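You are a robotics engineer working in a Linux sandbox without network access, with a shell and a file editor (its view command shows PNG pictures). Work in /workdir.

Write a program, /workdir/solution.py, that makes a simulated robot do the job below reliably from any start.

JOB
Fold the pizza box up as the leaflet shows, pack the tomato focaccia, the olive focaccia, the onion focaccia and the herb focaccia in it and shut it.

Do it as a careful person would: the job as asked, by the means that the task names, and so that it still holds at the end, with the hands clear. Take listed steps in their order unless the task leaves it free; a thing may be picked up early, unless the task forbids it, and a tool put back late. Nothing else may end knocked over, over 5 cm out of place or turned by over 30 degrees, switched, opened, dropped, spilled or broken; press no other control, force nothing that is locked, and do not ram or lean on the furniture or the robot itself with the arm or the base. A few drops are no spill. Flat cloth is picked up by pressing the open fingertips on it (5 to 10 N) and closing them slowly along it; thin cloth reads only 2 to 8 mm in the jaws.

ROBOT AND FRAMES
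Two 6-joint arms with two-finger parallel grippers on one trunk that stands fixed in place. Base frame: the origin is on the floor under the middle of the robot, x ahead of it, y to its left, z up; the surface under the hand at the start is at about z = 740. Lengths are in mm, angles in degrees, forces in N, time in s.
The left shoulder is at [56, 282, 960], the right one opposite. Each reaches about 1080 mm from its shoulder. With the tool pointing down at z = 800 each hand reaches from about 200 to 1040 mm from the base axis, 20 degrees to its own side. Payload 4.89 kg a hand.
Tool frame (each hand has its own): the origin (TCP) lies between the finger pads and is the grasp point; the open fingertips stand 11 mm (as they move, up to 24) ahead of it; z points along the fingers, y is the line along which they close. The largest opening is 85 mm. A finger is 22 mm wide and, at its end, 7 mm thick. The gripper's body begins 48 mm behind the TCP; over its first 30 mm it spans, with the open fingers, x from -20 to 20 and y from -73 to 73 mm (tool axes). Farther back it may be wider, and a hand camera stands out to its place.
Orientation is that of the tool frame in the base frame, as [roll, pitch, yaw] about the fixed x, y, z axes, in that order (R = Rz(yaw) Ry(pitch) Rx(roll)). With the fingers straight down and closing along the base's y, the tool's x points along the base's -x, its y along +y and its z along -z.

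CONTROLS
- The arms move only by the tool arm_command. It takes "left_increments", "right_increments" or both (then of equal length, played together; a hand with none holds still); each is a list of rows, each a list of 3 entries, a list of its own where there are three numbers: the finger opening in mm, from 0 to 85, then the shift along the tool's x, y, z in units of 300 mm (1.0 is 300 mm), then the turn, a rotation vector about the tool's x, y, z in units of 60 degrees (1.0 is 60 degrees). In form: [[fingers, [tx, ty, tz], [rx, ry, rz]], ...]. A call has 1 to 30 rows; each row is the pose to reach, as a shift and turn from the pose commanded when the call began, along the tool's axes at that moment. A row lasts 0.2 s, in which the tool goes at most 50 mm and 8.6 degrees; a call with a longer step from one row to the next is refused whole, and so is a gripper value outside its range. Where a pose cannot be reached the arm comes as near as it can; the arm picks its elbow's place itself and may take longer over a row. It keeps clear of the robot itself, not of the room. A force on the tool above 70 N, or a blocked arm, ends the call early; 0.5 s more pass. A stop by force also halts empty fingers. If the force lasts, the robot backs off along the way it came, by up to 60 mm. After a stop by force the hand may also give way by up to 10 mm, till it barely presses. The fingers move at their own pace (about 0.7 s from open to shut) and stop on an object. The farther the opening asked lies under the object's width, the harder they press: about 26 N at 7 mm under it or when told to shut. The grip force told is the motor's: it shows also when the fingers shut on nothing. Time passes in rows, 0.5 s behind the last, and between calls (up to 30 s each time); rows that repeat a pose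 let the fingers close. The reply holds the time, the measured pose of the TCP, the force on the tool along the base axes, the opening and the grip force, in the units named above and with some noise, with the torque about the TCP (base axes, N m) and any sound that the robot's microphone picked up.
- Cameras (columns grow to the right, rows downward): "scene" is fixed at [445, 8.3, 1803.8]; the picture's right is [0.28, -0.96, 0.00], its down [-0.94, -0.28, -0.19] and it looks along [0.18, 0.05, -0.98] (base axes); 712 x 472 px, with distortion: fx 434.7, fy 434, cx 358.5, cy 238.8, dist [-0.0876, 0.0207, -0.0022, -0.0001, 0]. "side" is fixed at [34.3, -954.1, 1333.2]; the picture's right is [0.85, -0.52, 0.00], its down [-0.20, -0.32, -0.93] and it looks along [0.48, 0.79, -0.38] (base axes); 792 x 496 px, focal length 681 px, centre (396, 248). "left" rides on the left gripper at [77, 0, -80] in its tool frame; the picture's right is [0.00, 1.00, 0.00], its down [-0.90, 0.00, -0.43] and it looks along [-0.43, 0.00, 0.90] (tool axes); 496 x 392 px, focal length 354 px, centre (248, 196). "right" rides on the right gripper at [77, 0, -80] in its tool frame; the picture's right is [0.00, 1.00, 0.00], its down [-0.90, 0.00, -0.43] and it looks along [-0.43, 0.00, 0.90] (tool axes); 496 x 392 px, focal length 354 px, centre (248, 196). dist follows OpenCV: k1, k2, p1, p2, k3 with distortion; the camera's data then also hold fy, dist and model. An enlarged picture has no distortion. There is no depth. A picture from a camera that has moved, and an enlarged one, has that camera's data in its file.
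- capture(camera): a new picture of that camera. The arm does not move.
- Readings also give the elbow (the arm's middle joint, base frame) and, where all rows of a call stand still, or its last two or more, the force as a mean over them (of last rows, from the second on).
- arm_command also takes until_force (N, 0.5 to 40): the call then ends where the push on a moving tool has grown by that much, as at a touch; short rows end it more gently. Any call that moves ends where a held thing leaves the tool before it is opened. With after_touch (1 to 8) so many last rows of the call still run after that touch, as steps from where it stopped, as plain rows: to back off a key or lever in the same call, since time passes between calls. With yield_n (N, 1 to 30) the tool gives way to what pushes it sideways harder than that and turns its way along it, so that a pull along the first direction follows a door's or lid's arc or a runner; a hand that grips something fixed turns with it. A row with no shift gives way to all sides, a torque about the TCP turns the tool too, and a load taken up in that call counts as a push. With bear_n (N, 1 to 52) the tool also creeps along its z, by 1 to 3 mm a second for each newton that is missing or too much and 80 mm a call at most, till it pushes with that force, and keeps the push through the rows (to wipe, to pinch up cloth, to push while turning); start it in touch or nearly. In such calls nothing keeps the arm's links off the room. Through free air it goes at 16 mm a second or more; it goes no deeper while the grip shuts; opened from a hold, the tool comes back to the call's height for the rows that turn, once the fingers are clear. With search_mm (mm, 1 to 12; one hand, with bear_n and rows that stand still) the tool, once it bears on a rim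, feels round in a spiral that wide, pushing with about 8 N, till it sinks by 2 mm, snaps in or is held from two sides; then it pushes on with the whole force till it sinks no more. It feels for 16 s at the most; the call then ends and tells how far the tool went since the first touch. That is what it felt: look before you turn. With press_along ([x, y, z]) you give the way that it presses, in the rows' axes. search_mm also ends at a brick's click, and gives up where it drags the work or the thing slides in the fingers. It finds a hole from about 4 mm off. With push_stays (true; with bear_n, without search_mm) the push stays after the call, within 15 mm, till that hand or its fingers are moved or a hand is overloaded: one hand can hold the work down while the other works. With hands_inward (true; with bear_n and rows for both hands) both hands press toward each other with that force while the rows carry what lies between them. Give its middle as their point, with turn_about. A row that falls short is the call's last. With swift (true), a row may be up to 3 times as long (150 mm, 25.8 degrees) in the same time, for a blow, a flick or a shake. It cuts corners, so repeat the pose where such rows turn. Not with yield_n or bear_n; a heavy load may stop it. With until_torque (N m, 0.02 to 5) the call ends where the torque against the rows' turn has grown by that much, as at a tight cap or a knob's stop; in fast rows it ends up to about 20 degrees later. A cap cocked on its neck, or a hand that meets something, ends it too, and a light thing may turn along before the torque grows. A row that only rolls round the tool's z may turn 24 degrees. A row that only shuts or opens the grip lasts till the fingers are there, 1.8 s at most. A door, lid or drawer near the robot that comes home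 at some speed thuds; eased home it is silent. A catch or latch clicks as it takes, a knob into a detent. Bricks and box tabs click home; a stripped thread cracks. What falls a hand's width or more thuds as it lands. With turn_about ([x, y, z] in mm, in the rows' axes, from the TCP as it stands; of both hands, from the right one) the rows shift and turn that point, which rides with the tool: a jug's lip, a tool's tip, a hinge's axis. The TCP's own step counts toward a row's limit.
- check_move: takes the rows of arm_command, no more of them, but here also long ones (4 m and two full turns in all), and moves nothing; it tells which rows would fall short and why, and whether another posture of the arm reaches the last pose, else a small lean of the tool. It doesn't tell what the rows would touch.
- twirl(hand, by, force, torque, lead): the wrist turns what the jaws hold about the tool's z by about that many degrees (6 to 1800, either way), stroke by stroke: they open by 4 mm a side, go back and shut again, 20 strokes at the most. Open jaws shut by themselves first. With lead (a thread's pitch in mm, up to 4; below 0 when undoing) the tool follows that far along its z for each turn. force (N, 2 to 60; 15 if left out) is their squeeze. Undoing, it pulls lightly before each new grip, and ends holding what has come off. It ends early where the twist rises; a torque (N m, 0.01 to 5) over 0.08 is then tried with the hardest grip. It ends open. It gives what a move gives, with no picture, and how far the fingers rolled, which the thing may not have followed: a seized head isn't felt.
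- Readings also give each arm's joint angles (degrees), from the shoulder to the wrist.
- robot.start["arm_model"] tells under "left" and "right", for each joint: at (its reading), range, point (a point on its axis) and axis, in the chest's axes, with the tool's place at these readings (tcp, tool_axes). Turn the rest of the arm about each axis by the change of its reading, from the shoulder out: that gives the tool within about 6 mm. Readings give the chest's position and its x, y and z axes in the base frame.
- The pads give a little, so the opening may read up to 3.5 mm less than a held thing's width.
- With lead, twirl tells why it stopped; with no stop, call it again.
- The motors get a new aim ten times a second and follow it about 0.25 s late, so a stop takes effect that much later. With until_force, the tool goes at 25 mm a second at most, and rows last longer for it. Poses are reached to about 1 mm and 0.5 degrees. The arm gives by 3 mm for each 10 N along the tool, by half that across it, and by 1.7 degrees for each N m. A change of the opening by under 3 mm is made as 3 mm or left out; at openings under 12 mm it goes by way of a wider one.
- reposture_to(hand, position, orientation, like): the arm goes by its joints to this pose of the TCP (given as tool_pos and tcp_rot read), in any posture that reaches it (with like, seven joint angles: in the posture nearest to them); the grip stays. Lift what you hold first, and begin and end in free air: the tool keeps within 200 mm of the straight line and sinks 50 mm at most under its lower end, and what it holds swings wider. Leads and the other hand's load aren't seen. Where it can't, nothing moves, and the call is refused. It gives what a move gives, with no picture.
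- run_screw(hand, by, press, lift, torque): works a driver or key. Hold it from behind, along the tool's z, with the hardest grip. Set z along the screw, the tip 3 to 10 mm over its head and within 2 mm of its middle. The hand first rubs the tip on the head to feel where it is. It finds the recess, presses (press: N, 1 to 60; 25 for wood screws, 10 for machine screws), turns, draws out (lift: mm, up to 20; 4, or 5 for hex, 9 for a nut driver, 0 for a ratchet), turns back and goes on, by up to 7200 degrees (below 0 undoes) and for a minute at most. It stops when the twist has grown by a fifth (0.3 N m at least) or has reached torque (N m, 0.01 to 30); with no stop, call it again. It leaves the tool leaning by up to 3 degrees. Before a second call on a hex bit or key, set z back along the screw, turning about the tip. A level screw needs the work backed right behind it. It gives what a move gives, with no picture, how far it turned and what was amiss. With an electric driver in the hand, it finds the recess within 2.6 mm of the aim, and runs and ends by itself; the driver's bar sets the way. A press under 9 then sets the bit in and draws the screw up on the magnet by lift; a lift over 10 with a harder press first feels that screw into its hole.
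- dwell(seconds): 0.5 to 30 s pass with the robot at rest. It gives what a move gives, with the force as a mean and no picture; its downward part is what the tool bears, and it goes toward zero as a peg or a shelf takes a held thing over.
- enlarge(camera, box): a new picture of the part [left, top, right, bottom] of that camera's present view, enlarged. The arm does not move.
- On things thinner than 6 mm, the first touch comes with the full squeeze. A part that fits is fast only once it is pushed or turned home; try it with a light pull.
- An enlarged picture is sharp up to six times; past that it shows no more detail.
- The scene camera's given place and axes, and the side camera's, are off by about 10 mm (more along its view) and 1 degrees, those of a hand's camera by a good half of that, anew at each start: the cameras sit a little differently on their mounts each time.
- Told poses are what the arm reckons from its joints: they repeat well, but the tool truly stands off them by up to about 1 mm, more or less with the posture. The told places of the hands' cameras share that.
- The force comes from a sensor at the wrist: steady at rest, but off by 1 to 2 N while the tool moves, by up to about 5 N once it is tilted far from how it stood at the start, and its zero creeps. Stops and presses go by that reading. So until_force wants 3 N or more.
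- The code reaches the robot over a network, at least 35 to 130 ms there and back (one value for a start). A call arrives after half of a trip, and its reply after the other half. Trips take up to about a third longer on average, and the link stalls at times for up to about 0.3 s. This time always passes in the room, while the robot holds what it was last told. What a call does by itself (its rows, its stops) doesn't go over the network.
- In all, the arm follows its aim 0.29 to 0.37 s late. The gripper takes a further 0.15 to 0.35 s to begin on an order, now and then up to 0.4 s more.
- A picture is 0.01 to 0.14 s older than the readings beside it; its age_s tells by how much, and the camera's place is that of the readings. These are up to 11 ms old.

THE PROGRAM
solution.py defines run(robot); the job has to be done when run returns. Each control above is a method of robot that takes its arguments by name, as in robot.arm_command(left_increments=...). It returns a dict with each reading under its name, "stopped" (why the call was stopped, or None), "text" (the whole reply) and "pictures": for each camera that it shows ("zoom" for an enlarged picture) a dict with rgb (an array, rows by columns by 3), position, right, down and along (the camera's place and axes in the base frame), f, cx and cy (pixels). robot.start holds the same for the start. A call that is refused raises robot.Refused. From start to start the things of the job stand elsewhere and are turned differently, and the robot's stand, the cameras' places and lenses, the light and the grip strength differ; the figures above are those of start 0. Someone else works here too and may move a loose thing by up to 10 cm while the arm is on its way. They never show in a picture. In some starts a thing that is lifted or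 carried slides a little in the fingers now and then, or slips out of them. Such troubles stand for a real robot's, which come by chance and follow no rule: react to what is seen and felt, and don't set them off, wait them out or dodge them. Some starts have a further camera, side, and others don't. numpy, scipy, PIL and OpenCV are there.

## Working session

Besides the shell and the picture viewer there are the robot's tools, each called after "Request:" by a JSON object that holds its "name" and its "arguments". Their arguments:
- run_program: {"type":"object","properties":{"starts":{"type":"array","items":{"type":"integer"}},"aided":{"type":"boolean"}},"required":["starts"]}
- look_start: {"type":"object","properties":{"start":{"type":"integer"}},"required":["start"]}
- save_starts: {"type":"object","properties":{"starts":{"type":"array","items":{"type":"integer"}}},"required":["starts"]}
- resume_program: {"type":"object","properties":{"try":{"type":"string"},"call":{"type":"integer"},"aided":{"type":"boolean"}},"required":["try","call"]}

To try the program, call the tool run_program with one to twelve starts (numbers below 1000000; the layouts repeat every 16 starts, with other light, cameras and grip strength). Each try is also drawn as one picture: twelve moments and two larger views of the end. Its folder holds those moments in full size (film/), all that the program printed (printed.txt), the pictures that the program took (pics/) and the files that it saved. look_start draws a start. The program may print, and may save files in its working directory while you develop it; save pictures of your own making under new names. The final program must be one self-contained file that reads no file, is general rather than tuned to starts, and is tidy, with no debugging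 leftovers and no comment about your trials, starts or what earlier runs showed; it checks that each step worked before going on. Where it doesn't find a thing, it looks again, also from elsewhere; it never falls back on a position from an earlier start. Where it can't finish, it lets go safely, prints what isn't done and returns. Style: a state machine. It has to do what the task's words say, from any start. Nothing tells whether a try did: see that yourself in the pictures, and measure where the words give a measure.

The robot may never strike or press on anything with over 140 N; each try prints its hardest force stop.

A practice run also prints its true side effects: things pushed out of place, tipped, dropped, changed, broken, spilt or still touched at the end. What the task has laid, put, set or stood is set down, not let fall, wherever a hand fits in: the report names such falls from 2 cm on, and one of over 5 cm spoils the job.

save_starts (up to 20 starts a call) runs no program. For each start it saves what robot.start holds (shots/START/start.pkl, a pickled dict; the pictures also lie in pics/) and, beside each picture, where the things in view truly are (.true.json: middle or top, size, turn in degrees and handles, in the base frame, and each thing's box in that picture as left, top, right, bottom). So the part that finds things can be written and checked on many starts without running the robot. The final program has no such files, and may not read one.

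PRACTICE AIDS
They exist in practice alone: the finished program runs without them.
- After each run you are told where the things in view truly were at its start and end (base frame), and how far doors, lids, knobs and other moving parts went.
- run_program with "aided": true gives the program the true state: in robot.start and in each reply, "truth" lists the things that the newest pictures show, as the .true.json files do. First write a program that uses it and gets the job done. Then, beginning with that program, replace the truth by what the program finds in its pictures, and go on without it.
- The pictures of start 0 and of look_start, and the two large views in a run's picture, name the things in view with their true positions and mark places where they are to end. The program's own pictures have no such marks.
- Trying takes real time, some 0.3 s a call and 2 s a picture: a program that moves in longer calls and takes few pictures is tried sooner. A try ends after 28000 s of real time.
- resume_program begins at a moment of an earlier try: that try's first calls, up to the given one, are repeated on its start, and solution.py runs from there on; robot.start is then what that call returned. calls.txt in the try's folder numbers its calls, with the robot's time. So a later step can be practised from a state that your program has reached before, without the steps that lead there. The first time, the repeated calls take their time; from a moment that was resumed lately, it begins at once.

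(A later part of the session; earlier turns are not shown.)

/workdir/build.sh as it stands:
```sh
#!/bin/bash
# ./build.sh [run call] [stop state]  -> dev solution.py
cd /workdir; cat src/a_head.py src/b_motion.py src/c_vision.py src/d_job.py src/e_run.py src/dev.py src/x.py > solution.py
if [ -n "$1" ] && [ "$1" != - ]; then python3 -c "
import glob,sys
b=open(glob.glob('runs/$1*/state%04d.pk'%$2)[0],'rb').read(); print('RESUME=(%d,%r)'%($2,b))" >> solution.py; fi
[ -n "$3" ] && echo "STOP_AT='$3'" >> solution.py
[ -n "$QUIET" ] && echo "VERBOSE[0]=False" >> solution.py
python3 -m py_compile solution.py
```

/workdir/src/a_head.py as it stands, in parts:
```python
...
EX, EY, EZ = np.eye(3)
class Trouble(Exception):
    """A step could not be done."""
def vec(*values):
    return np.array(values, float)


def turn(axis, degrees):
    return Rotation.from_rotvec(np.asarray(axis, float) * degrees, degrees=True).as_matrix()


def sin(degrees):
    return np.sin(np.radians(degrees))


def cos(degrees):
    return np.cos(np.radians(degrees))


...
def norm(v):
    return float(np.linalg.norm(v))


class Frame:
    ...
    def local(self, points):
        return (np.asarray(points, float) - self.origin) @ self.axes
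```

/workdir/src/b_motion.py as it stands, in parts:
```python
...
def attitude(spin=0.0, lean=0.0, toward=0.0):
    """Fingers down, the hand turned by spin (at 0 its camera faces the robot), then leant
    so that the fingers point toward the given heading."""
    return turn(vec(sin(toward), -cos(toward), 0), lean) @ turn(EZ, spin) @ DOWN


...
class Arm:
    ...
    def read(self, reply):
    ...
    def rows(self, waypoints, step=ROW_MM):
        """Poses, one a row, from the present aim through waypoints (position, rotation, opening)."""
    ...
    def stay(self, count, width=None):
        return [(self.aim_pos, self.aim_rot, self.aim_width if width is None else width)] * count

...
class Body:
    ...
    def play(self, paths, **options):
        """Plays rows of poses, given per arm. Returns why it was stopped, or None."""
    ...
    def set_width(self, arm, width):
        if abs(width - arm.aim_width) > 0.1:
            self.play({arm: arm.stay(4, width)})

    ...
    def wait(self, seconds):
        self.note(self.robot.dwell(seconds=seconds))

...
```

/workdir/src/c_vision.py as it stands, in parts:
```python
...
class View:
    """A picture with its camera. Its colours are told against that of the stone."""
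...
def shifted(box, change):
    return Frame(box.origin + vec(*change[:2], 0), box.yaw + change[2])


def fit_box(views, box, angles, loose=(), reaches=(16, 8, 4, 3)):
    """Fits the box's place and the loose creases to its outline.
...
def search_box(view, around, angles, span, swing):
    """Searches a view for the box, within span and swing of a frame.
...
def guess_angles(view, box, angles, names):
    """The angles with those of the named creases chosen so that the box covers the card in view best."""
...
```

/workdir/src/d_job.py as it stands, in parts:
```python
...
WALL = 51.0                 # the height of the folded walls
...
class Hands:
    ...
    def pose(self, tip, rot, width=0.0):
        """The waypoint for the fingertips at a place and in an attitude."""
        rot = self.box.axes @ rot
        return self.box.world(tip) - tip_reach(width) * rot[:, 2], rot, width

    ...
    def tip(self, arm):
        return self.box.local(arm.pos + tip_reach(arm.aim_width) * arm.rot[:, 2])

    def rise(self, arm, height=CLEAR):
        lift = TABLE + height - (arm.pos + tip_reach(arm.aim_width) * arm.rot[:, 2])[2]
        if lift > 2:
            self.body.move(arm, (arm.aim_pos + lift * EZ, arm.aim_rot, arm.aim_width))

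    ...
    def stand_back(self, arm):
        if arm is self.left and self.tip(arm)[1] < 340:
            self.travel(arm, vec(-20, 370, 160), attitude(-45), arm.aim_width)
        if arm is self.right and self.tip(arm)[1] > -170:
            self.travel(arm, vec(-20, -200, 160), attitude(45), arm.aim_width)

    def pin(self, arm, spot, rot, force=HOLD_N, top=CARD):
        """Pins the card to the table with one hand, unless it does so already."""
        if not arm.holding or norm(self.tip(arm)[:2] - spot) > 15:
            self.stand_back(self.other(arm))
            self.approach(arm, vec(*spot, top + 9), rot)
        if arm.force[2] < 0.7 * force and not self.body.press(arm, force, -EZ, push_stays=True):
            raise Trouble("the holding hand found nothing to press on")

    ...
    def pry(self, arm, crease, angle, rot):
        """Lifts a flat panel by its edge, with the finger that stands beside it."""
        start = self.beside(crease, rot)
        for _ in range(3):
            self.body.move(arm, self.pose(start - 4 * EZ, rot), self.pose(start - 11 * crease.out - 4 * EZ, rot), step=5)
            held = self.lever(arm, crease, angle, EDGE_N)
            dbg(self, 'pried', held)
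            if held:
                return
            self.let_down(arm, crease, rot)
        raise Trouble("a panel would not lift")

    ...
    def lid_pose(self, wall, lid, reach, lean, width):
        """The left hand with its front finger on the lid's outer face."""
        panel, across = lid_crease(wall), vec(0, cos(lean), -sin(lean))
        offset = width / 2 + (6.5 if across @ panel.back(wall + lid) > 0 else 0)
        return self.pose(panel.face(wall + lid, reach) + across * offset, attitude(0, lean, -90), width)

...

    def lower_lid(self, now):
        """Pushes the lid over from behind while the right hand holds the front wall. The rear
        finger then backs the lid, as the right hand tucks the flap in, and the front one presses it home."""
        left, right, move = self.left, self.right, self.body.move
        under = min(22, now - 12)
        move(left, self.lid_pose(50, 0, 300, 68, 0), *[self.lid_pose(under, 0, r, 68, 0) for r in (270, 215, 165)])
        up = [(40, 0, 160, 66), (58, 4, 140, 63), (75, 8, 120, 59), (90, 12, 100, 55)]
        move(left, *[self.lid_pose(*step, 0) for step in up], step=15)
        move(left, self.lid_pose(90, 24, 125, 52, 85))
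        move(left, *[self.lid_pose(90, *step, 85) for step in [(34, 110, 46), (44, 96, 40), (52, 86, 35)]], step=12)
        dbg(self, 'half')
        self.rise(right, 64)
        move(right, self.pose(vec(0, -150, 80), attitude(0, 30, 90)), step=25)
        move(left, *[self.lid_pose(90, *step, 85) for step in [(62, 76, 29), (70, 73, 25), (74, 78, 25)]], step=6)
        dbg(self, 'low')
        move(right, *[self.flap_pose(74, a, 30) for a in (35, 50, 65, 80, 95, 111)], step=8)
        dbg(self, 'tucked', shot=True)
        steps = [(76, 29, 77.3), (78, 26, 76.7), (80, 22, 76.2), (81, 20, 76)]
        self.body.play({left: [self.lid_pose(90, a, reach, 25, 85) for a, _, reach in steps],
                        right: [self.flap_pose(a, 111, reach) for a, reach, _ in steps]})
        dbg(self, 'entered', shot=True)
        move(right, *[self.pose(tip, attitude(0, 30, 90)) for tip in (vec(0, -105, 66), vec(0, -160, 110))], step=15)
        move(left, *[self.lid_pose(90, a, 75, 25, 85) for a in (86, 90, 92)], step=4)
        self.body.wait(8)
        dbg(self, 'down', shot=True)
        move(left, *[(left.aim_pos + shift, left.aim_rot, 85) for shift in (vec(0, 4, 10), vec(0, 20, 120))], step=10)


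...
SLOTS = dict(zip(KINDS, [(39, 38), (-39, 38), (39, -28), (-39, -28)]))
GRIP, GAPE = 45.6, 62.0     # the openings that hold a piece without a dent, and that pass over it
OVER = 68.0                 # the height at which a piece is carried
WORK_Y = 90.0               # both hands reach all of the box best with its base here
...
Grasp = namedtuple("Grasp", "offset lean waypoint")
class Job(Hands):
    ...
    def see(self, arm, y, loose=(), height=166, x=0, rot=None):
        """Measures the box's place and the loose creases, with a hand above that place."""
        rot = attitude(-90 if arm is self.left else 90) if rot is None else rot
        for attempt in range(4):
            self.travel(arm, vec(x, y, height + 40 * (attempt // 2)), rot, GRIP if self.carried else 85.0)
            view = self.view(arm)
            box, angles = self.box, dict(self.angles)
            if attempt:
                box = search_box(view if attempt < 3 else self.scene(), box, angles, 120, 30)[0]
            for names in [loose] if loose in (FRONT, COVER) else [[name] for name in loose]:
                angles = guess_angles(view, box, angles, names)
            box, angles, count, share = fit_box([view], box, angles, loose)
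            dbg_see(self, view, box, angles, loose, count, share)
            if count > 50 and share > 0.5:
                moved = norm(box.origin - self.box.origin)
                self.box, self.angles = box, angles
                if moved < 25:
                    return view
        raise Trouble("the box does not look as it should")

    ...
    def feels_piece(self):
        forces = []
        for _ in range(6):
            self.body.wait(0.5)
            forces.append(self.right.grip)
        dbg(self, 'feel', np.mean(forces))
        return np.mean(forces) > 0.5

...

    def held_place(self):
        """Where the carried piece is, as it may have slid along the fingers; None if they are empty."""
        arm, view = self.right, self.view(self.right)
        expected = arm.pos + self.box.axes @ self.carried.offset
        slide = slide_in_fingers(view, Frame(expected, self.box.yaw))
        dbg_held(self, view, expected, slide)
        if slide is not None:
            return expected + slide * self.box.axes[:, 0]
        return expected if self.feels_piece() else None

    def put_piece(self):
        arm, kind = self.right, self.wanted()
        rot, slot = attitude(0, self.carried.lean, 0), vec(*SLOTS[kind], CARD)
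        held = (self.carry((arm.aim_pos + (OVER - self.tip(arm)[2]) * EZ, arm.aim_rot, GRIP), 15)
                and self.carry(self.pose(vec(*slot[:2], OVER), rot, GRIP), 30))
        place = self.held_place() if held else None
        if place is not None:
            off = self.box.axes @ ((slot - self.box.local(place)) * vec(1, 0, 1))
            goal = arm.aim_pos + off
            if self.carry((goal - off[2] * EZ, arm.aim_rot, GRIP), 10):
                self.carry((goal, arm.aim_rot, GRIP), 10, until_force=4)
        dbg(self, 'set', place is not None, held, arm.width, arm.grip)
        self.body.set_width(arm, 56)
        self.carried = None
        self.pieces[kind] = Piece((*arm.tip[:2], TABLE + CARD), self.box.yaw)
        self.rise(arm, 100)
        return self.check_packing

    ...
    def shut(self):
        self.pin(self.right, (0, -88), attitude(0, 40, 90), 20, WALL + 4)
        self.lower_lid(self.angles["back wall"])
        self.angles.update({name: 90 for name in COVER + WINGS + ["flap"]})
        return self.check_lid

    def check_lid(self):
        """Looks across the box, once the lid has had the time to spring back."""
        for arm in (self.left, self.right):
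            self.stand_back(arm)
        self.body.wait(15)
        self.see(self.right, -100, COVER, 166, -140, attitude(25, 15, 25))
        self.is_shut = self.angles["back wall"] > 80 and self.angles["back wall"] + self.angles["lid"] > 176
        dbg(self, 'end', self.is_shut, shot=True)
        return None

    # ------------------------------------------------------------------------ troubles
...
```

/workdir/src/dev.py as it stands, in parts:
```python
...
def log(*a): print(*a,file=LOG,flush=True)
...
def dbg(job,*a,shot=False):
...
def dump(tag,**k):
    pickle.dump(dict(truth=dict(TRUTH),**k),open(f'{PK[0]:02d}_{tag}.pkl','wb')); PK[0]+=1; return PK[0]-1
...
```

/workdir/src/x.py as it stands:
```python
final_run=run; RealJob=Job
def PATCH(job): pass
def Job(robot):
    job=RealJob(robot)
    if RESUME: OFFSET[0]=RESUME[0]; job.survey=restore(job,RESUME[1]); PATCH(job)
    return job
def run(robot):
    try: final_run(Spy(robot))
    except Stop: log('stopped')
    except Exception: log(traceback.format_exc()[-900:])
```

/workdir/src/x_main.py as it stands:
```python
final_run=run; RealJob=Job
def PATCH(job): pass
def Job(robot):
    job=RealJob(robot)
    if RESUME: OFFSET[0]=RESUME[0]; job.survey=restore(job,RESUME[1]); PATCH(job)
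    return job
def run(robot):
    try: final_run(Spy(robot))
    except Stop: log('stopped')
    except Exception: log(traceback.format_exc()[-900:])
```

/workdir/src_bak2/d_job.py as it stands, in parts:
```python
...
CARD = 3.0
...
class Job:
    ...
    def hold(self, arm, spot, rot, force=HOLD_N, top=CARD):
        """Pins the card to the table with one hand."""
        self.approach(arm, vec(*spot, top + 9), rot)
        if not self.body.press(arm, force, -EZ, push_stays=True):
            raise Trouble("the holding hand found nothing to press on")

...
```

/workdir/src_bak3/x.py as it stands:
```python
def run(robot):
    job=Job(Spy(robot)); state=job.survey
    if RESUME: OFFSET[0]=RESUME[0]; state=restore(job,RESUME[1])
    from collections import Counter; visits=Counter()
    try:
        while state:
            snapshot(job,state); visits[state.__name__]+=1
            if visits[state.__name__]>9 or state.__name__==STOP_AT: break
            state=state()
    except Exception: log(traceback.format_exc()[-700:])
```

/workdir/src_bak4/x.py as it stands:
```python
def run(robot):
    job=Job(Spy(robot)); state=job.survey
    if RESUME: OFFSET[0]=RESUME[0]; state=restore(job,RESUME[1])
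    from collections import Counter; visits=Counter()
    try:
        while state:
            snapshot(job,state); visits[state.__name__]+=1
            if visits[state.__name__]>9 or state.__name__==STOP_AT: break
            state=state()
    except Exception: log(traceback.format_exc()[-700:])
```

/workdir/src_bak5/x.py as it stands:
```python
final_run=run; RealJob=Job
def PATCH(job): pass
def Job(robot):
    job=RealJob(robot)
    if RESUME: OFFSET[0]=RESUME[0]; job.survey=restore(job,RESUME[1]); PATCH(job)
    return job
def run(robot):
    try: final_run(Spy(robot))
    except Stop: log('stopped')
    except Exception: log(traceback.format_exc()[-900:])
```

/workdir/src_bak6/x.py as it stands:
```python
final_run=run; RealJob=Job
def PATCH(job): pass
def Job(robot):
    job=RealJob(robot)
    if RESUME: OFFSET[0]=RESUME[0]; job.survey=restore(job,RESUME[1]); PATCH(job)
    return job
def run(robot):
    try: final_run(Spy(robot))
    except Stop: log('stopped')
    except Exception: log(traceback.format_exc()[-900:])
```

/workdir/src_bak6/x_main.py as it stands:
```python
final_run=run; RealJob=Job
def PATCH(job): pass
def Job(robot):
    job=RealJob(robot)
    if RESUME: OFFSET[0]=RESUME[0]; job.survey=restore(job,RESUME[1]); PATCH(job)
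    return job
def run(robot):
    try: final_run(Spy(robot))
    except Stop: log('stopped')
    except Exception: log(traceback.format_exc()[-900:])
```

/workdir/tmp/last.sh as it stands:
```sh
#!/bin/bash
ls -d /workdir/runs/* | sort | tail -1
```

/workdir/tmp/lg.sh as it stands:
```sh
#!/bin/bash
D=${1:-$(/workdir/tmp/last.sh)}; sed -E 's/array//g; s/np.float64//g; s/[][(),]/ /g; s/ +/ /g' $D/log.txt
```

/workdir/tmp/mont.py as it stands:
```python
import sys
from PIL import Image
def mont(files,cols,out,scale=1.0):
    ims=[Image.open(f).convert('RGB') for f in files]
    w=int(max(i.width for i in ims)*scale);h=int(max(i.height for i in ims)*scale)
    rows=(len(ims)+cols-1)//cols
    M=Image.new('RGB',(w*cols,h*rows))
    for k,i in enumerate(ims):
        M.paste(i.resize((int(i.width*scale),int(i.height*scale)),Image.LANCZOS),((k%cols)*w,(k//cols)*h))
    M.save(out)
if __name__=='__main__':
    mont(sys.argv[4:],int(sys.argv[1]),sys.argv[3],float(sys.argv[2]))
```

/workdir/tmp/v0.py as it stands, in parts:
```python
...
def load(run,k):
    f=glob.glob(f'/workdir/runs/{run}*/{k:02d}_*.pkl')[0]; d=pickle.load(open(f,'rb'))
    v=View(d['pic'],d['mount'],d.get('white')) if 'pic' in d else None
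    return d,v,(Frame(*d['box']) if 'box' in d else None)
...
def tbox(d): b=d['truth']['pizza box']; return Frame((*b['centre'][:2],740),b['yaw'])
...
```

```bash
cd /workdir && python3 - <<'EOF'
p='src/d_job.py'; s=open(p).read()
def rep(a,b):
    global s
    assert s.count(a)==1,(s.count(a),a)
    s=s.replace(a,b)
rep("rot, GRIP if self.carried else 85.0)","rot, arm.aim_width if self.carried else 85.0)")
i=s.index("        for _ in range(3):\n            stopped = self.body.play({arm: [row for more"); j=s.index("    def held_place")
s=s[:i]+'''        width = GRIP
        for _ in range(4):
            stopped = self.body.play({arm: [row for more in (6.4, 3.2, 0) for row in arm.stay(3, width + more)]})
            dbg(self, 'gripped', arm.width, arm.grip)
            if not stopped:
                if self.squeeze() > 0.7:
                    self.carried = Grasp((piece.origin - low) @ turn(EZ, yaw), along, (low, rot, width))
                    return self.put_piece
                width -= 0.8
            self.body.set_width(arm, 56)
            self.body.wait(4)
        raise Trouble(f"the fingers do not feel the {kind} focaccia")

    def squeeze(self):
        """The right hand's grip force, as a mean that shows even a light hold."""
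        forces = []
        for _ in range(6):
            self.body.wait(0.5)
            forces.append(self.right.grip)
        dbg(self, 'feel', np.mean(forces))
        return np.mean(forces)

    def carry(self, pos, rot, step, **options):
        """Moves the held piece. Tells whether it stayed in the fingers."""
        arm = self.right
        for _ in range(3):
            stopped = self.body.play({arm: arm.rows([(pos, rot, arm.aim_width)], step)}, **options) or ""
            if "left the tool" in stopped and self.squeeze() < EMPTY_N:
                return False
            if not stopped or norm(pos - arm.pos) < 16:
                return True
            if "left the tool" not in stopped:
                break
        raise Trouble(f"the hand with the focaccia was stopped: {stopped}")

'''+s[j:]
rep("return expected if self.feels_piece() else None","return None if self.squeeze() < EMPTY_N else expected")
rep('''        rot, slot = attitude(0, self.carried.lean, 0), vec(*SLOTS[kind], CARD)
        held = (self.carry((arm.aim_pos + (OVER - self.tip(arm)[2]) * EZ, arm.aim_rot, GRIP), 15)
                and self.carry(self.pose(vec(*slot[:2], OVER), rot, GRIP), 30))
''','''        slot = vec(*SLOTS[kind], CARD)
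        over, rot, _ = self.pose(vec(*slot[:2], OVER), attitude(0, self.carried.lean, 0), arm.aim_width)
        held = self.carry(arm.aim_pos + (OVER - self.tip(arm)[2]) * EZ, arm.aim_rot, 15) and self.carry(over, rot, 30)
''')
rep('''            if self.carry((goal - off[2] * EZ, arm.aim_rot, GRIP), 10):
                self.carry((goal, arm.aim_rot, GRIP), 10, until_force=4)
''','''            if self.carry(goal - off[2] * EZ, rot, 10):
                self.carry(goal, rot, 10, until_force=4)
''')
rep("OVER = 68.0 ","EMPTY_N = 0.4               # below this grip force the fingers hold nothing\nOVER = 68.0 ")
rep('''        self.pin(self.right, (0, -88), attitude(0, 40, 90), 20, WALL + 4)
''','''        """Holds the front wall, unless the lid already hangs over it, and lowers the lid."""
        if self.angles["back wall"] + self.angles.get("lid", 0) < 115:
            self.pin(self.right, (0, -88), attitude(0, 40, 90), 20, WALL + 4)
        else:
            self.stand_back(self.right)
''')
rep('''        dbg(self, 'end', self.is_shut, shot=True)
        return None
''','''        dbg(self, 'end', self.is_shut, shot=True)
        return None if self.is_shut or self.visits["shut"] > 2 else self.shut
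''')
open(p,'w').write(s)
EOF
cat src/x_main.py > src/x.py; cat >> src/x.py <<'EOF'
def PATCH(job):
    real=job.flap_pose
    def fake(lid,flap,reach):
        if job.visits['shut']<2: return job.pose(vec(0,-170,80),attitude(0,30,90))
        return real(lid,flap,reach)
    job.flap_pose=fake
    mv=job.body.move
    def move(arm,*w,**k):
        if job.visits['shut']<2 and arm is job.right and abs(job.box.local(w[0][0]+24*w[0][1][:,2])[1]+105)<1: w=w[1:]
        return mv(arm,*w,**k)
    job.body.move=move
FOCUS=[vec(0,0,60),150]
EOF
for s in 25 27 28 30 31 18; do echo $s $(grep -h '== shut' runs/055_start$s/log.txt) $(ls runs/055_start$s/pics | grep -c side); done
```

```text
25 == shut @407 t=770 2
27 == shut @393 t=745 2
28 == shut @406 t=797 2
30 == shut @390 t=765 2
31 == shut @376 t=710 2
18 == shut @391 t=734 2
```

```bash
cd /workdir && ./build.sh 055_start31 376 && echo ok
```

```text
ok
```

Request:
{"name": "resume_program", "arguments": {"try": "055_start31", "call": 376, "aided": true}}

```text
start 31: the program ran to its end; ended at 795 s after 39 calls; force stops 0; side effects: none; picture: runs/056_start31/film.png
truly, at the start (base frame, mm): pizza box middle [835.0, 98.0, 741.0], turned -2.0 degrees; tomato focaccia middle [944.0, -401.0, 760.0], turned 6.0 degrees; pizza box inside top [835.0, 100.0, 743.0], turned -2.0 degrees; olive focaccia middle [932.0, -322.0, 760.0], turned 0.0 degrees; onion focaccia middle [936.0, -242.0, 760.0], turned 6.0 degrees; herb focaccia middle [925.0, -162.0, 760.0], turned 0.0 degrees; pizza box left back ear middle [723.0, 221.0, 741.0], turned to 0.0 degrees (shut 90.0, open 0.0); pizza box left lid wing middle [736.0, 340.0, 741.0], turned to 0.0 degrees (shut 90.0, open 0.0); pizza box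 back wall middle [838.0, 219.0, 741.0], turned to -0.0 degrees (shut 90.0, open 0.0); pizza box lid middle [842.0, 334.0, 741.0], turned to 0.0 degrees (shut 90.0, open 0.0); pizza box left side middle [719.0, 101.0, 741.0], turned to 0.0 degrees (shut 90.0, open 0.0); pizza box lid flap middle [845.0, 445.0, 741.0], turned to 0.0 degrees (shut 90.0, open 0.0); pizza box right lid wing middle [948.0, 334.0, 741.0], turned to 0.0 degrees (shut 90.0, open 0.0); pizza box right back ear middle [954.0, 215.0, 741.0], turned to 0.0 degrees (shut 90.0, open 0.0); pizza box right side middle [951.0, 94.0, 741.0], turned to 0.0 degrees (shut 90.0, open 0.0); pizza box left front ear middle [716.0, -21.0, 741.0], turned to -0.0 degrees (shut 90.0, open 0.0)
truly, at the end (base frame, mm): pizza box middle [752.0, 92.0, 741.0], turned -5.0 degrees; pizza box inside top [752.0, 94.0, 743.0], turned -5.0 degrees
truly, parts that move: pizza box left back ear turns from 90 (shut) to 0 (open) degrees: 0 at the start, -6.8 to 148 on the way, 89.4 at the end; pizza box left lid wing turns from 90 (shut) to 0 (open) degrees: 0 at the start, 0 to 154 on the way, 90.2 at the end; pizza box back wall turns from 90 (shut) to 0 (open) degrees: -0 at the start, -0.6 to 90.5 on the way, 87.5 at the end; pizza box lid turns from 90 (shut) to 0 (open) degrees: 0 at the start, -0.8 to 93.9 on the way, 93.9 at the end; pizza box left side turns from 90 (shut) to 0 (open) degrees: 0 at the start, -0.1 to 137.6 on the way, 89.4 at the end; pizza box lid flap turns from 90 (shut) to 0 (open) degrees: 0 at the start, 0 to 103.5 on the way, 85.8 at the end; pizza box right lid wing turns from 90 (shut) to 0 (open) degrees: 0 at the start, 0 to 154.4 on the way, 91 at the end; pizza box right back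 ear turns from 90 (shut) to 0 (open) degrees: 0 at the start, -6.6 to 147.8 on the way, 89.4 at the end
The box is folded, packed and shut.
```

```bash
cd /workdir && sed -i "s/^    real=job.flap_pose/    real=job.flap_pose; job.visits['shut']=0/" src/x.py && ./build.sh 055_start31 376 && echo ok
```

```text
ok
```

Request:
{"name": "resume_program", "arguments": {"try": "055_start31", "call": 376, "aided": true}}

```text
start 31: the program ran to its end; ended at 887 s after 77 calls; force stops 2, the hardest at 79 N; side effects: none; picture: runs/057_start31/film.png
truly, at the start (base frame, mm): pizza box middle [835.0, 98.0, 741.0], turned -2.0 degrees; tomato focaccia middle [944.0, -401.0, 760.0], turned 6.0 degrees; pizza box inside top [835.0, 100.0, 743.0], turned -2.0 degrees; olive focaccia middle [932.0, -322.0, 760.0], turned 0.0 degrees; onion focaccia middle [936.0, -242.0, 760.0], turned 6.0 degrees; herb focaccia middle [925.0, -162.0, 760.0], turned 0.0 degrees; pizza box left back ear middle [723.0, 221.0, 741.0], turned to 0.0 degrees (shut 90.0, open 0.0); pizza box left lid wing middle [736.0, 340.0, 741.0], turned to 0.0 degrees (shut 90.0, open 0.0); pizza box back wall middle [838.0, 219.0, 741.0], turned to -0.0 degrees (shut 90.0, open 0.0); pizza box lid middle [842.0, 334.0, 741.0], turned to 0.0 degrees (shut 90.0, open 0.0); pizza box left side middle [719.0, 101.0, 741.0], turned to 0.0 degrees (shut 90.0, open 0.0); pizza box lid flap middle [845.0, 445.0, 741.0], turned to 0.0 degrees (shut 90.0, open 0.0); pizza box right lid wing middle [948.0, 334.0, 741.0], turned to 0.0 degrees (shut 90.0, open 0.0); pizza box right back ear middle [954.0, 215.0, 741.0], turned to 0.0 degrees (shut 90.0, open 0.0); pizza box right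 side middle [951.0, 94.0, 741.0], turned to 0.0 degrees (shut 90.0, open 0.0); pizza box left front ear middle [716.0, -21.0, 741.0], turned to -0.0 degrees (shut 90.0, open 0.0)
truly, at the end (base frame, mm): pizza box middle [754.0, 85.0, 741.0], turned -4.0 degrees; tomato focaccia middle [795.0, 121.0, 753.0], turned -4.0 degrees; pizza box inside top [755.0, 87.0, 743.0], turned -4.0 degrees; olive focaccia middle [718.0, 126.0, 753.0], turned -4.0 degrees; onion focaccia middle [792.0, 55.0, 753.0], turned -3.0 degrees; herb focaccia middle [713.0, 60.0, 753.0], turned -3.0 degrees; pizza box left lid wing middle [672.0, 169.0, 865.0], turned to 87.9 degrees (shut 90.0, open 0.0)
truly, parts that move: pizza box left back ear turns from 90 (shut) to 0 (open) degrees: 0 at the start, 0 to 97.8 on the way, 87.5 at the end; pizza box left lid wing turns from 90 (shut) to 0 (open) degrees: 0 at the start, 0 to 90.2 on the way, 87.9 at the end; pizza box back wall turns from 90 (shut) to 0 (open) degrees: -0 at the start, -0 to 90.5 on the way, 52.9 at the end; pizza box lid turns from 90 (shut) to 0 (open) degrees: 0 at the start, -0.8 to 87.3 on the way, 54.7 at the end; pizza box left side turns from 90 (shut) to 0 (open) degrees: 0 at the start, 0 to 89.1 on the way, 89.1 at the end; pizza box lid flap turns from 90 (shut) to 0 (open) degrees: 0 at the start, 0 to 60.2 on the way, 48.5 at the end; pizza box right lid wing turns from 90 (shut) to 0 (open) degrees: 0 at the start, 0 to 91.8 on the way, 88.2 at the end; pizza box right back ear turns from 90 (shut) to 0 (open) degrees: 0 at the start, 0 to 97.6 on the way, 87.7 at the end
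shut: the left hand was stopped: stopped in row 6 (left hand): the force on the tool passed its limit at 79 N (the readings are from after the stop); the commanded pose is now the measured one
shut: the left hand was stopped: stopped in row 6 (left hand): the force on the tool passed its limit at 76 N (the readings are from after the stop); the commanded pose is now the measured one
Not done: shutting the lid
```

```bash
cd /workdir && tmp/lg.sh | cut -c1-170; ls $(tmp/last.sh) | grep shot
```

```text
== shut @376 t=710
 #8 half | WT=87 FL=60 IW=92 FW=90 nS=89 fS=89 LID=51 nW=90 fW=92 nB=90 fB=90 BW=90 | L 0. 69.9 76.4 F -0.7 1.3 1.9 
 #12 low | LID=72 | L 0.1 60. 54.8 F 0.3 2.2 0.7 R -0.7 -149.7 80.6 F 0.2 0.5 -0.9 
 #14 tucked | | L 0.1 60. 54.8 F 0.4 2. 0.8 R -0.6 -169.7 80. F 0.3 0.1 -0.4 
 #18 entered | LID=79 | L 0. 59.5 45.3 F -0.1 0.6 1.2 R -0.6 -169.8 80. F 0.5 0. -0.7 
 #23 down | FL=32 LID=87 | L 0.1 59.3 34.9 F -1.7 -0. 10.3 R -0. -160. 109.8 F 0. -0.1 -0.8 
== check_lid @402 t=761
 #33 see0 256 0.98 moved -0.5 -2.5 -0.2 err -0.3 1.2 0.3 BW=55 53 LID=51 54 | FL=48 LID=54 nB=88 fB=88 BW=53 nF=90
 #33 end False | |
== shut @411 t=784
 STOP stopped in row 6 left hand : the force on the tool passed its limit at 79 N the readings are from after the 
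 TROUBLE the left hand was stopped: stopped in row 6 left hand : the force on the tool passed its limit at 79 N the readings ar 'shut:1379' 'lower_lid:926' 'move:1580' 'm
 #42 trouble | LID=61 fW=90 nB=95 fB=94 BW=63 | L 7. 80.8 113.6 F -0.8 4.5 1. 
== check_lid @421 t=808
 #52 see1 252 0.98 moved 1.2 -1.4 0.4 err -0.2 0.7 -0.3 BW=56 53 LID=51 55 | LID=55 nB=88 fB=88 BW=53
 #52 end False | |
== shut @430 t=832
 STOP stopped in row 6 left hand : the force on the tool passed its limit at 76 N the readings are from after the 
 TROUBLE the left hand was stopped: stopped in row 6 left hand : the force on the tool passed its limit at 76 N the readings ar 'shut:1379' 'lower_lid:926' 'move:1580' 'm
 #61 trouble | LID=61 nW=88 fW=88 nB=98 fB=98 BW=64 | L 6.3 80.6 111.2 F -0.6 5.5 0.6 
== check_lid @440 t=854
 #71 see2 252 0.98 moved 1.3 -1.4 0.7 err 0. 1.2 0.5 BW=56 53 LID=51 55 | LID=55 nB=88 fB=88 BW=53
 #71 end False | |
shot00.png
shot01.png
shot02.png
shot03.png
shot04.png
shot05.png
shot06.png
shot07.png
```

```bash
cd /workdir && D=$(tmp/last.sh); python3 tmp/mont.py 3 0.5 tmp/m.png $D/shot02.png $D/shot03.png $D/shot04.png; sed -n 924,927p $D/solution.py | cut -c1-150
```

```text
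        move(left, *[self.lid_pose(*step, 0) for step in up], step=15)
        move(left, self.lid_pose(90, 24, 125, 52, 85))
        move(left, *[self.lid_pose(90, *step, 85) for step in [(34, 110, 46), (44, 96, 40), (52, 86, 35)]], step=12)
        dbg(self, 'half')
```

View /workdir/tmp/m.png

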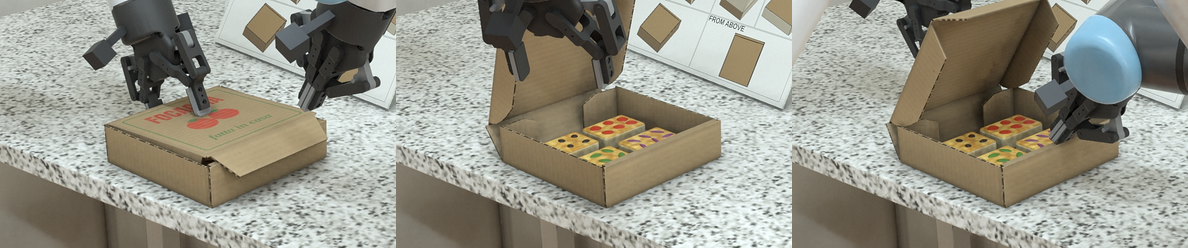

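```bash
cd /workdir && python3 - <<'EOF'
p='src/d_job.py'; s=open(p).read()
def rep(a,b):
    global s
    assert s.count(a)==1,(s.count(a),a)
    s=s.replace(a,b)
i=s.index("    def lower_lid(self, now):"); j=s.index("        dbg(self, 'low')")
s=s[:i]+'''    def astride_lid(self, wall, lid, reach, lean):
        """The open left hand with one finger on the lid and the other behind the back wall."""
        return self.lid_pose(wall, lid, reach, lean + 90 - wall, 85)

    def lower_lid(self, wall, lid):
        """Pushes the lid over from behind; half way, the right hand lets go of the front wall.
        A flat lid carries the back wall up. One that has sprung open again needs the rear finger for that."""
        left, right, move = self.left, self.right, self.body.move
        way = [(34, 110, 46), (44, 96, 40), (52, 86, 35), (62, 76, 29), (70, 73, 25), (74, 78, 25)]
        if lid < 30:
            under = min(22, wall - 12)
            move(left, self.lid_pose(50, 0, 300, 68, 0), *[self.lid_pose(under, 0, r, 68, 0) for r in (270, 215, 165)])
            up = [(40, 0, 160, 66), (58, 4, 140, 63), (75, 8, 120, 59), (90, 12, 100, 55)]
            move(left, *[self.lid_pose(*step, 0) for step in up], step=15)
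            move(left, self.astride_lid(90, 24, 125, 52))
            halves = [(90, *step) for step in way[:3]], [(90, *step) for step in way[3:]]
        else:
            move(left, self.lid_pose(60, 0, 260, 68, 85), self.astride_lid(wall - 4, 10, 150, 40))
            halves = [(wall - 4, *step) for step in way[1:5]] + [(72, *way[4])], [(81, *way[4]), (90, *way[5])]
        move(left, *[self.astride_lid(*step) for step in halves[0]], step=12)
        dbg(self, 'half')
        self.rise(right, 64)
        move(right, self.pose(vec(0, -150, 80), attitude(0, 30, 90)), step=25)
        move(left, *[self.astride_lid(*step) for step in halves[1]], step=6)
'''+s[j:]
rep('''        dbg(self, 'low')
''','''        dbg(self, 'low')

    def tuck_lid(self):
        """The right hand tucks the flap in, against the left one's rear finger. The front one presses the lid home."""
        left, right, move = self.left, self.right, self.body.move
''')
rep("[self.lid_pose(90, a, reach, 25, 85) for a, _, reach in steps]","[self.astride_lid(90, a, reach, 25) for a, _, reach in steps]")
rep("[self.lid_pose(90, a, 75, 25, 85) for a in (86, 90, 92)]","[self.astride_lid(90, a, 75, 25) for a in (86, 90, 92)]")
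rep('''        if self.angles["back wall"] + self.angles.get("lid", 0) < 115:
''','''        wall, lid = self.angles["back wall"], self.angles.get("lid", 0)
        if wall + lid < 120:
''')
rep('''        self.lower_lid(self.angles["back wall"])
''','''        self.lower_lid(wall, lid)
        self.tuck_lid()
''')
open(p,'w').write(s)
EOF
./build.sh 055_start31 376 && echo ok
```

```text
ok
```

Request:
{"name": "resume_program", "arguments": {"try": "055_start31", "call": 376, "aided": true}}

```text
start 31: the program ran to its end; ended at 937 s after 109 calls; force stops 0; side effects: none; picture: runs/058_start31/film.png
truly, at the start (base frame, mm): pizza box middle [835.0, 98.0, 741.0], turned -2.0 degrees; tomato focaccia middle [944.0, -401.0, 760.0], turned 6.0 degrees; pizza box inside top [835.0, 100.0, 743.0], turned -2.0 degrees; olive focaccia middle [932.0, -322.0, 760.0], turned 0.0 degrees; onion focaccia middle [936.0, -242.0, 760.0], turned 6.0 degrees; herb focaccia middle [925.0, -162.0, 760.0], turned 0.0 degrees; pizza box left back ear middle [723.0, 221.0, 741.0], turned to 0.0 degrees (shut 90.0, open 0.0); pizza box left lid wing middle [736.0, 340.0, 741.0], turned to 0.0 degrees (shut 90.0, open 0.0); pizza box back wall middle [838.0, 219.0, 741.0], turned to -0.0 degrees (shut 90.0, open 0.0); pizza box lid middle [842.0, 334.0, 741.0], turned to 0.0 degrees (shut 90.0, open 0.0); pizza box left side middle [719.0, 101.0, 741.0], turned to 0.0 degrees (shut 90.0, open 0.0); pizza box lid flap middle [845.0, 445.0, 741.0], turned to 0.0 degrees (shut 90.0, open 0.0); pizza box right lid wing middle [948.0, 334.0, 741.0], turned to 0.0 degrees (shut 90.0, open 0.0); pizza box right back ear middle [954.0, 215.0, 741.0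], turned to 0.0 degrees (shut 90.0, open 0.0); pizza box right side middle [951.0, 94.0, 741.0], turned to 0.0 degrees (shut 90.0, open 0.0); pizza box left front ear middle [716.0, -21.0, 741.0], turned to -0.0 degrees (shut 90.0, open 0.0)
truly, at the end (base frame, mm): pizza box middle [746.0, -3.0, 741.0], turned -4.0 degrees; tomato focaccia middle [789.0, 39.0, 753.0], turned -4.0 degrees; pizza box inside top [747.0, -1.0, 743.0], turned -4.0 degrees; olive focaccia middle [711.0, 45.0, 753.0], turned -4.0 degrees; onion focaccia middle [785.0, -26.0, 753.0], turned -5.0 degrees; herb focaccia middle [706.0, -19.0, 753.0], turned -5.0 degrees
truly, parts that move: pizza box left back ear turns from 90 (shut) to 0 (open) degrees: 0 at the start, 0 to 97.3 on the way, 87.5 at the end; pizza box left lid wing turns from 90 (shut) to 0 (open) degrees: 0 at the start, 0 to 90.2 on the way, 88.9 at the end; pizza box back wall turns from 90 (shut) to 0 (open) degrees: -0 at the start, -0 to 90.5 on the way, 53.2 at the end; pizza box lid turns from 90 (shut) to 0 (open) degrees: 0 at the start, -0.8 to 87 on the way, 54.6 at the end; pizza box left side turns from 90 (shut) to 0 (open) degrees: 0 at the start, 0 to 89.1 on the way, 89.1 at the end; pizza box lid flap turns from 90 (shut) to 0 (open) degrees: 0 at the start, 0 to 60.2 on the way, 48.5 at the end; pizza box right lid wing turns from 90 (shut) to 0 (open) degrees: 0 at the start, 0 to 91.8 on the way, 90.1 at the end; pizza box right back ear turns from 90 (shut) to 0 (open) degrees: 0 at the start, 0 to 97.6 on the way, 87.5 at the end
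Not done: shutting the lid
```

```bash
cd /workdir && tmp/lg.sh | cut -c1-170 | tail -14
```

```text
== check_lid @433 t=828
 #64 see1 112 0.51 moved 1.9 12.3 -0.4 err 7.2 101.7 -0.8 BW=183 53 LID=-70 55 | LID=55 BW=53
 #64 end False | |
== shut @442 t=852
 #73 half | | L -0.1 70.6 75.8 F -1. 0.9 0.7 
 #77 low | | L 0.5 60.7 53.6 F -0.1 1.1 -0.7 R -0. -149.9 80.7 F -0.4 0.2 -0.1 
 #79 tucked | | L 0.4 60.9 53.7 F -0.8 1.4 -0.3 R -0. -83.7 66.5 F -0.2 -0.1 -0.3 
 #82 entered | | L 0. 61. 44.8 F -0.5 1.1 0.4 R 0.1 -86.9 54.5 F -0. 0.4 -0.2 
 #87 down | LID=58 BW=57 | L 0.5 60.8 30. F -0.5 1.5 0.2 R 0.7 -159. 110.1 F -0.4 0.7 -0.1 
== check_lid @466 t=900
 #97 see2 104 0.43 moved -0.2 1.9 0.1 err 8.2 105.6 -0.7 BW=103 53 LID=35 55 | LID=55 BW=53
 #100 see3 291 0.92 moved 0.7 -103.6 0.7 err 0.3 0.4 -0.1 BW=54 53 LID=54 55 | 
 #103 see4 242 0.99 moved -0.4 0.7 -0.1 err -0.1 1.2 -0.2 BW=57 53 LID=50 55 | 
 #103 end False | |
```

```bash
cd /workdir && tmp/lg.sh | cut -c1-170 | sed -n '9,17p'; D=$(tmp/last.sh); python3 tmp/mont.py 3 0.5 tmp/m.png $D/shot04.png $D/shot06.png $D/shot07.png
```

```text
 #33 end False | |
== shut @411 t=785
 #40 half | LID=60 nB=97 fB=97 BW=66 | L 1.4 92.4 75.7 F -4. 15.1 23. 
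 #44 low | fW=90 nB=93 fB=93 | L 0.1 61.4 55.5 F -0.1 2.6 2.8 R 0.1 -150.9 80.6 F -0.2 0.2 -0.6 
 #46 tucked | nB=88 fB=88 | L 0.1 61.5 55. F -0.5 3.5 2.8 R -0.2 -84. 66.7 F 0. 0. -0.9 
 #49 entered | | L 0. 61.3 46.4 F 0.6 2.1 3.4 R 0.7 -87.3 54.8 F -0.5 0.5 -0.5 
 #54 down | | L 0.4 60.9 31.5 F -0.5 2.5 4.5 R 0.4 -160. 110.4 F -0.2 0.5 -0.6 
== check_lid @433 t=828
 #64 see1 112 0.51 moved 1.9 12.3 -0.4 err 7.2 101.7 -0.8 BW=183 53 LID=-70 55 | LID=55 BW=53
```

View /workdir/tmp/m.png

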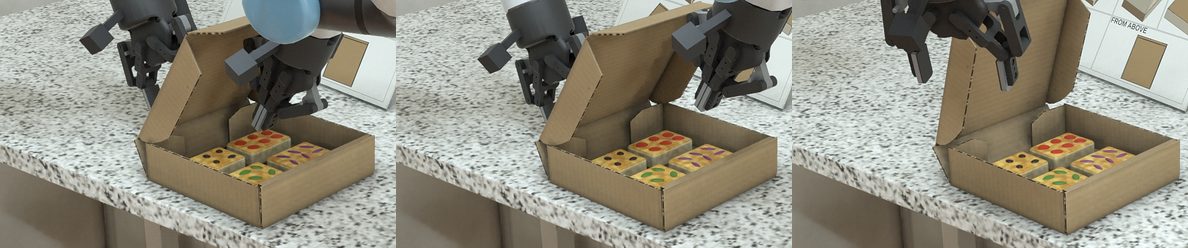

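```bash
cd /workdir; python3 - <<'EOF'
import glob,re,collections
S=collections.defaultdict(list)
for f in glob.glob('runs/05[045]*/log.txt'):
    st=None
    for l in open(f):
        if l.startswith('=='): st=l.split()[1]
        m=re.match(r' #\d+ see(\d+) (\d+) ([\d.]+)',l)
        if m: S[st].append((float(m[3]),int(m[2]),f.split('/')[1]+':'+m[1]))
for k,v in S.items():
    v.sort(); print(k,len(v),v[:3],'mincount',min(x[1] for x in v))
EOF
```

```text
place_blank 50 [(0.89, 202, '054_start8:4'), (0.9, 196, '055_start31:2'), (0.91, 202, '054_start8:3')] mincount 175
fold_sides 51 [(0.76, 142, '054_start8:7'), (0.77, 158, '054_start5:6'), (0.81, 163, '055_start27:6')] mincount 142
fold_back_ears 68 [(0.84, 171, '055_start24:9'), (0.87, 175, '054_start7:9'), (0.89, 176, '055_start24:10')] mincount 166
fold_front_ears 51 [(0.86, 162, '054_start0:12'), (0.87, 155, '054_start0:11'), (0.88, 166, '054_start0:13')] mincount 151
fold_front 35 [(0.51, 92, '055_start28:17'), (0.87, 189, '054_start0:15'), (0.88, 213, '054_start0:14')] mincount 92
check_front 18 [(0.64, 202, '055_start28:16'), (0.82, 150, '054_start0:16'), (0.88, 152, '054_start5:15')] mincount 150
shift_box 26 [(0.88, 259, '055_start30:17'), (0.88, 267, '054_start7:16'), (0.88, 286, '054_start8:17')] mincount 232
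fold_lid_edges 68 [(0.92, 176, '055_start25:23'), (0.93, 165, '054_start10:22'), (0.94, 150, '055_start27:22')] mincount 134
fold_back 34 [(0.72, 145, '055_start31:21'), (0.72, 155, '054_start0:23'), (0.74, 152, '050_start6:23')] mincount 142
check_packing 101 [(0.81, 157, '054_start0:24'), (0.82, 149, '055_start18:45'), (0.84, 168, '054_start0:35')] mincount 149
check_lid 17 [(0.93, 254, '050_start4:48'), (0.95, 246, '055_start28:48'), (0.95, 250, '055_start25:51')] mincount 244
```

```bash
cd /workdir && tmp/lg.sh runs/055_start28 | sed -n '/== fold_front /,/== shift_box/p' | cut -c1-190
```

```text
== fold_front @148 t=333
 #151 see14 214 0.96 moved -0.1 0.2 -0.1 err -0.2 -0.7 -0.0 FW=3 0 WT=-9 -0 | 
 #157 pried True | FW=9 WT=24 IW=14 | R 0.8 -190.6 45.7 F 0.3 -7.2 1.2 
 #158 lifted | FW=23 WT=71 | R 0.3 -134.1 55. F -0.8 -4.6 0.2 
== fold_front @160 t=358
 #164 see15 205 0.98 moved 2.2 7.7 0.5 err 0.1 -1. -0.5 FW=8 9 WT=44 39 | FW=9 WT=39 IW=3
 #169 rolled | nS=82 nF=117 FW=93 WT=70 IW=8 fS=82 fF=117 | R 0.6 -79.3 48.7 F -1.4 -1.8 13. 
 #170 astride | nS=89 WT=75 IW=19 fS=89 | R 0.7 -76. 40.1 F -6.3 2.7 33.5 
 #172 pinch 86.9 1.3 | nF=91 FW=81 WT=90 fF=91 | R -31.8 -84.8 19. F 8. -1.2 15.7 
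 #173 pinch 86.9 1.1 | nF=89 fF=89 | R -33.3 -86.4 17.9 F 5.7 8.1 12.5 
 #174 pinch 87.6 0.2 | | R -34.4 -90.2 17.2 F 1.2 5.3 12.7 
 STOP stopped in row 2 right hand : the held thing left the tool; the commanded pose is now the measured one
== check_front @178 t=393
 #182 see16 202 0.64 moved 0.2 -3.2 -0.1 err 0.3 -2.3 0.4 FW=39 39 | nS=82 nF=84 FW=39 WT=40 IW=7 fS=82 fF=84
== fold_front @182 t=398
 #185 see17 92 0.51 moved -0.4 -2.3 0.1 err -0.1 -4.6 0.5 FW=43 39 WT=108 40 | 
 #190 rolled | nS=86 nF=96 FW=82 WT=76 IW=20 fS=86 fF=96 | R -0.1 -79.8 44.5 F -0.8 -1.2 5.1 
 STOP stopped in row 5 right hand : the held thing left the tool; the commanded pose is now the measured one
 #192 astride | nS=90 nF=90 FW=88 WT=97 IW=40 fS=90 fF=90 | R 0.5 -80.5 24.1 F -0.5 0.1 5. 
 #194 pinch 27.9 3.1 | IW=62 | R -34.3 -84.4 13.9 F 2.5 4.5 6. 
 #195 pinch 17.2 15.9 | WT=77 IW=93 | R -34.2 -86.7 14.3 F 1.1 10.9 6.1 
 #196 pinch 9.2 22.5 | FW=90 WT=71 IW=109 | R -34.5 -90.7 14.9 F 1. 11. 5.7 
 HEARD click click
 #200 pressed 24 9.7 60.5 -92.5 51.4 | WT=80 IW=100 | R -34. -94.1 14.1 F 1.5 1.2 6.1 
 #201 pressed 24 14.3 60.7 -92.5 50.7 | WT=87 IW=92 | R -33.9 -93.6 13.7 F -0.8 -0.9 0.6 
== check_front @204 t=441
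 #213 see18 181 0.99 moved 1.2 -0.8 0.0 err 0. -0.4 -0.5 FW=87 89 | 
== shift_box @213 t=456
```

```bash
cd /workdir && cat > tmp/front.py <<'EOF'
import glob,re,sys
for f in sorted(sum([glob.glob(f'runs/{p}*/log.txt') for p in sys.argv[1:]],[])):
    A={}; st=None; o=[]
    for l in open(f):
        l=re.sub(r'array|[\[\](),]',' ',l)
        if l.startswith('=='): st=l.split()[1]
        p=l.split('|')
        if len(p)>1:
            for k,v in re.findall(r'(\w+)=(-?\d+)',p[1]): A[k]=v
        if st=='fold_front' and l.startswith(' #'):
            w=p[0].split(); tag=w[1]; ang='/'.join(A.get(k,'0') for k in('FW','WT','IW'))
            F=p[2].split()[-3:] if len(p)>2 and 'F' in p[2] else []
            if tag.startswith('see'): o.append(f"see[{ang} e{w[w.index('err')+2] if 'err' in w else ''}]")
            elif tag in('rolled','astride'): o.append(f"{tag[:4]}[{ang} z{p[2].split()[3]} F{float(F[2]):.0f}]")
            elif tag=='pinch': o.append(f"p{float(w[2]):.0f}")
            elif tag=='pressed': o.append(f"P{w[2]}")
    print(f.split('/')[1][4:],*o[1:])
EOF
python3 tmp/front.py 050 054 055
```

```text
start1 see[25/24/1 e0.2] roll[93/44/37 z48.7 F14] astr[90/49/96 z25.7 F7] p26 p12 p9 P24 P24 P30 P30
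start3 see[25/24/1 e-1.9] roll[91/31/58 z46.6 F7] astr[89/25/98 z34.3 F24] p26 p15 p9 P24 P24 P30 P30
start4 see[-0/21/17 e0.2] roll[91/45/44 z45.3 F4] astr[91/38/92 z27.1 F10] p28 p16 p9 P24 P24 P30 P30
start6 see[24/26/3 e-0.8] roll[93/43/39 z48.6 F13] astr[89/43/94 z23.7 F1] p28 p15 p9 P24 P24 P30 P30
start0 see[24/26/2 e-1.6] roll[92/52/28 z48.5 F13] astr[89/52/88 z23.5 F3] p28 p15 p9 P24 P24 P30 P30
start10 see[22/30/1 e-0.1] roll[91/68/13 z46.8 F6] astr[90/95/39 z23.2 F4] p27 p18 p10 P24 P24
start13 see[23/30/1 e-1.2] roll[92/58/24 z48.2 F11] astr[92/68/67 z24. F3] p28 p16 p9 P24 P24
start5 see[23/28/1 e-0.8] roll[92/37/53 z46.1 F7] astr[92/37/96 z30.8 F17] p26 p14 p9 P24 P24 P30 P30
start7 see[24/27/1 e-0.] roll[93/58/20 z49.4 F14] astr[91/66/76 z24.6 F6] p27 p15 p9 P24 P24 P30 P30
start8 see[25/24/1 e-0.8] roll[92/35/54 z47. F8] astr[89/44/91 z24.2 F3] p27 p15 p9 P24 P24 P30 P30
start18 see[25/25/1 e0.1] roll[92/36/54 z46.3 F8] astr[92/30/96 z33.7 F20] p27 p15 p9 P24 P24 P30 P30
start24 see[24/25/1 e-0.3] roll[93/57/21 z49.2 F13] astr[88/55/84 z22.5 F2] p27 p14 p9 P24 P24 P30 P30
start25 see[22/32/1 e-0.3] roll[92/69/13 z46.6 F8] astr[89/95/40 z22.9 F2] p27 p17 p9 P24 P24
start27 see[23/30/1 e0.] roll[92/60/21 z47.1 F8] astr[92/79/53 z24.5 F3] p27 p18 p9 P24 P24
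start28 see[9/39/3 e-1.] roll[93/70/8 z48.7 F13] astr[93/75/19 z40.1 F34] p87 p87 p88 see[39/40/7 e-4.6] roll[82/76/20 z44.5 F5] astr[88/97/40 z24.1 F5] p28 p17 p9 P24 P24
start30 see[25/24/1 e-1.] roll[93/53/25 z49.5 F12] astr[88/50/89 z23.5 F3] p26 p14 p9 P24 P24 P30 P30
start31 see[23/30/1 e-0.1] roll[93/61/18 z48.3 F12] astr[90/58/80 z23.9 F3] p28 p14 p9 P24 P24 P30 P30
```

```bash
cd /workdir && cat > tmp/pert.py <<'EOF'
exec(open('/workdir/tmp/v0.py').read())
import multiprocessing as mp,re
FRONT,COVER=["front wall","wall top","inner wall"],["back wall","lid"]
def fit(view,box,angles,loose,search):
    if search: box=search_box(view,box,angles,120,30)[0]
    groups=[[n for n in loose if n in c] for c in (FRONT,COVER)]+[[n] for n in loose if n not in FRONT+COVER]
    for names in filter(None,groups): angles=guess_angles(view,box,angles,names)
    return fit_box([view],box,angles,loose)
def one(a):
    f,st,seed=a; d=pickle.load(open(f,'rb')); v=View(d['pic'],d['mount'],d['white']); tb=tbox(d); r=np.random.default_rng(seed)
    m,t=r.uniform(20,100),r.uniform(0,360); b=shifted(tb,(m*cos(t),m*sin(t),r.uniform(-10,10))); o=[]
    for s in (0,1):
        box,ang,c,sh=fit(v,b,dict(d['angles']),list(d['loose']),s); o+=[norm(box.origin-tb.origin),c,sh]
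    return st,f[14:],m,*o
if __name__=='__main__':
    J=[]
    for lf in glob.glob('/workdir/runs/055*/log.txt')[:4]:
        for l in open(lf):
            if l.startswith('=='): st=l.split()[1]
            m=re.match(r' #\d+ see(\d+) ',l)
            if m and not(st=='check_packing' and int(m[1])>52): J.append((lf[:-7]+f'{int(m[1]):02d}_see.pkl',st,len(J)))
    R=mp.Pool(4).map(one,J); pickle.dump(R,open('/workdir/tmp/pert.pk','wb'))
    for k,name in((3,'direct'),(6,'search')):
        bad=sorted([(round(r[k+2],2),r[k+1],round(r[k]),r[0]) for r in R if r[k]>4],reverse=True); good=sorted(round(r[k+2],2) for r in R if r[k]<=4)
        print(name,len(R),'bad',len(bad),bad[:8],'\n good min',good[:8])
EOF
nproc; time OMP_NUM_THREADS=1 python3 tmp/pert.py
```

```text
2
direct 119 bad 105 [(0.57, 110, 21, 'fold_back_ears'), (0.54, 90, 13, 'fold_front_ears'), (0.53, 111, 47, 'fold_back_ears'), (0.52, 108, 17, 'fold_lid_edges'), (0.51, 89, 4, 'fold_front_ears'), (0.49, 99, 18, 'check_packing'), (0.48, 142, 58, 'check_lid'), (0.46, 91, 47, 'fold_back_ears')] 
 good min [0.59, 0.7, 0.78, 0.8, 0.84, 0.86, 0.92, 0.93]
search 119 bad 40 [(0.58, 113, 105, 'fold_front_ears'), (0.57, 109, 61, 'fold_front'), (0.56, 206, 52, 'fold_front'), (0.55, 129, 61, 'fold_back'), (0.54, 105, 62, 'fold_front'), (0.52, 116, 35, 'check_front'), (0.47, 111, 40, 'fold_front'), (0.44, 87, 166, 'fold_back_ears')] 
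 good min [0.77, 0.79, 0.82, 0.84, 0.86, 0.88, 0.89, 0.89]
real	0m39.296s
user	1m14.236s
sys	0m0.593s
```

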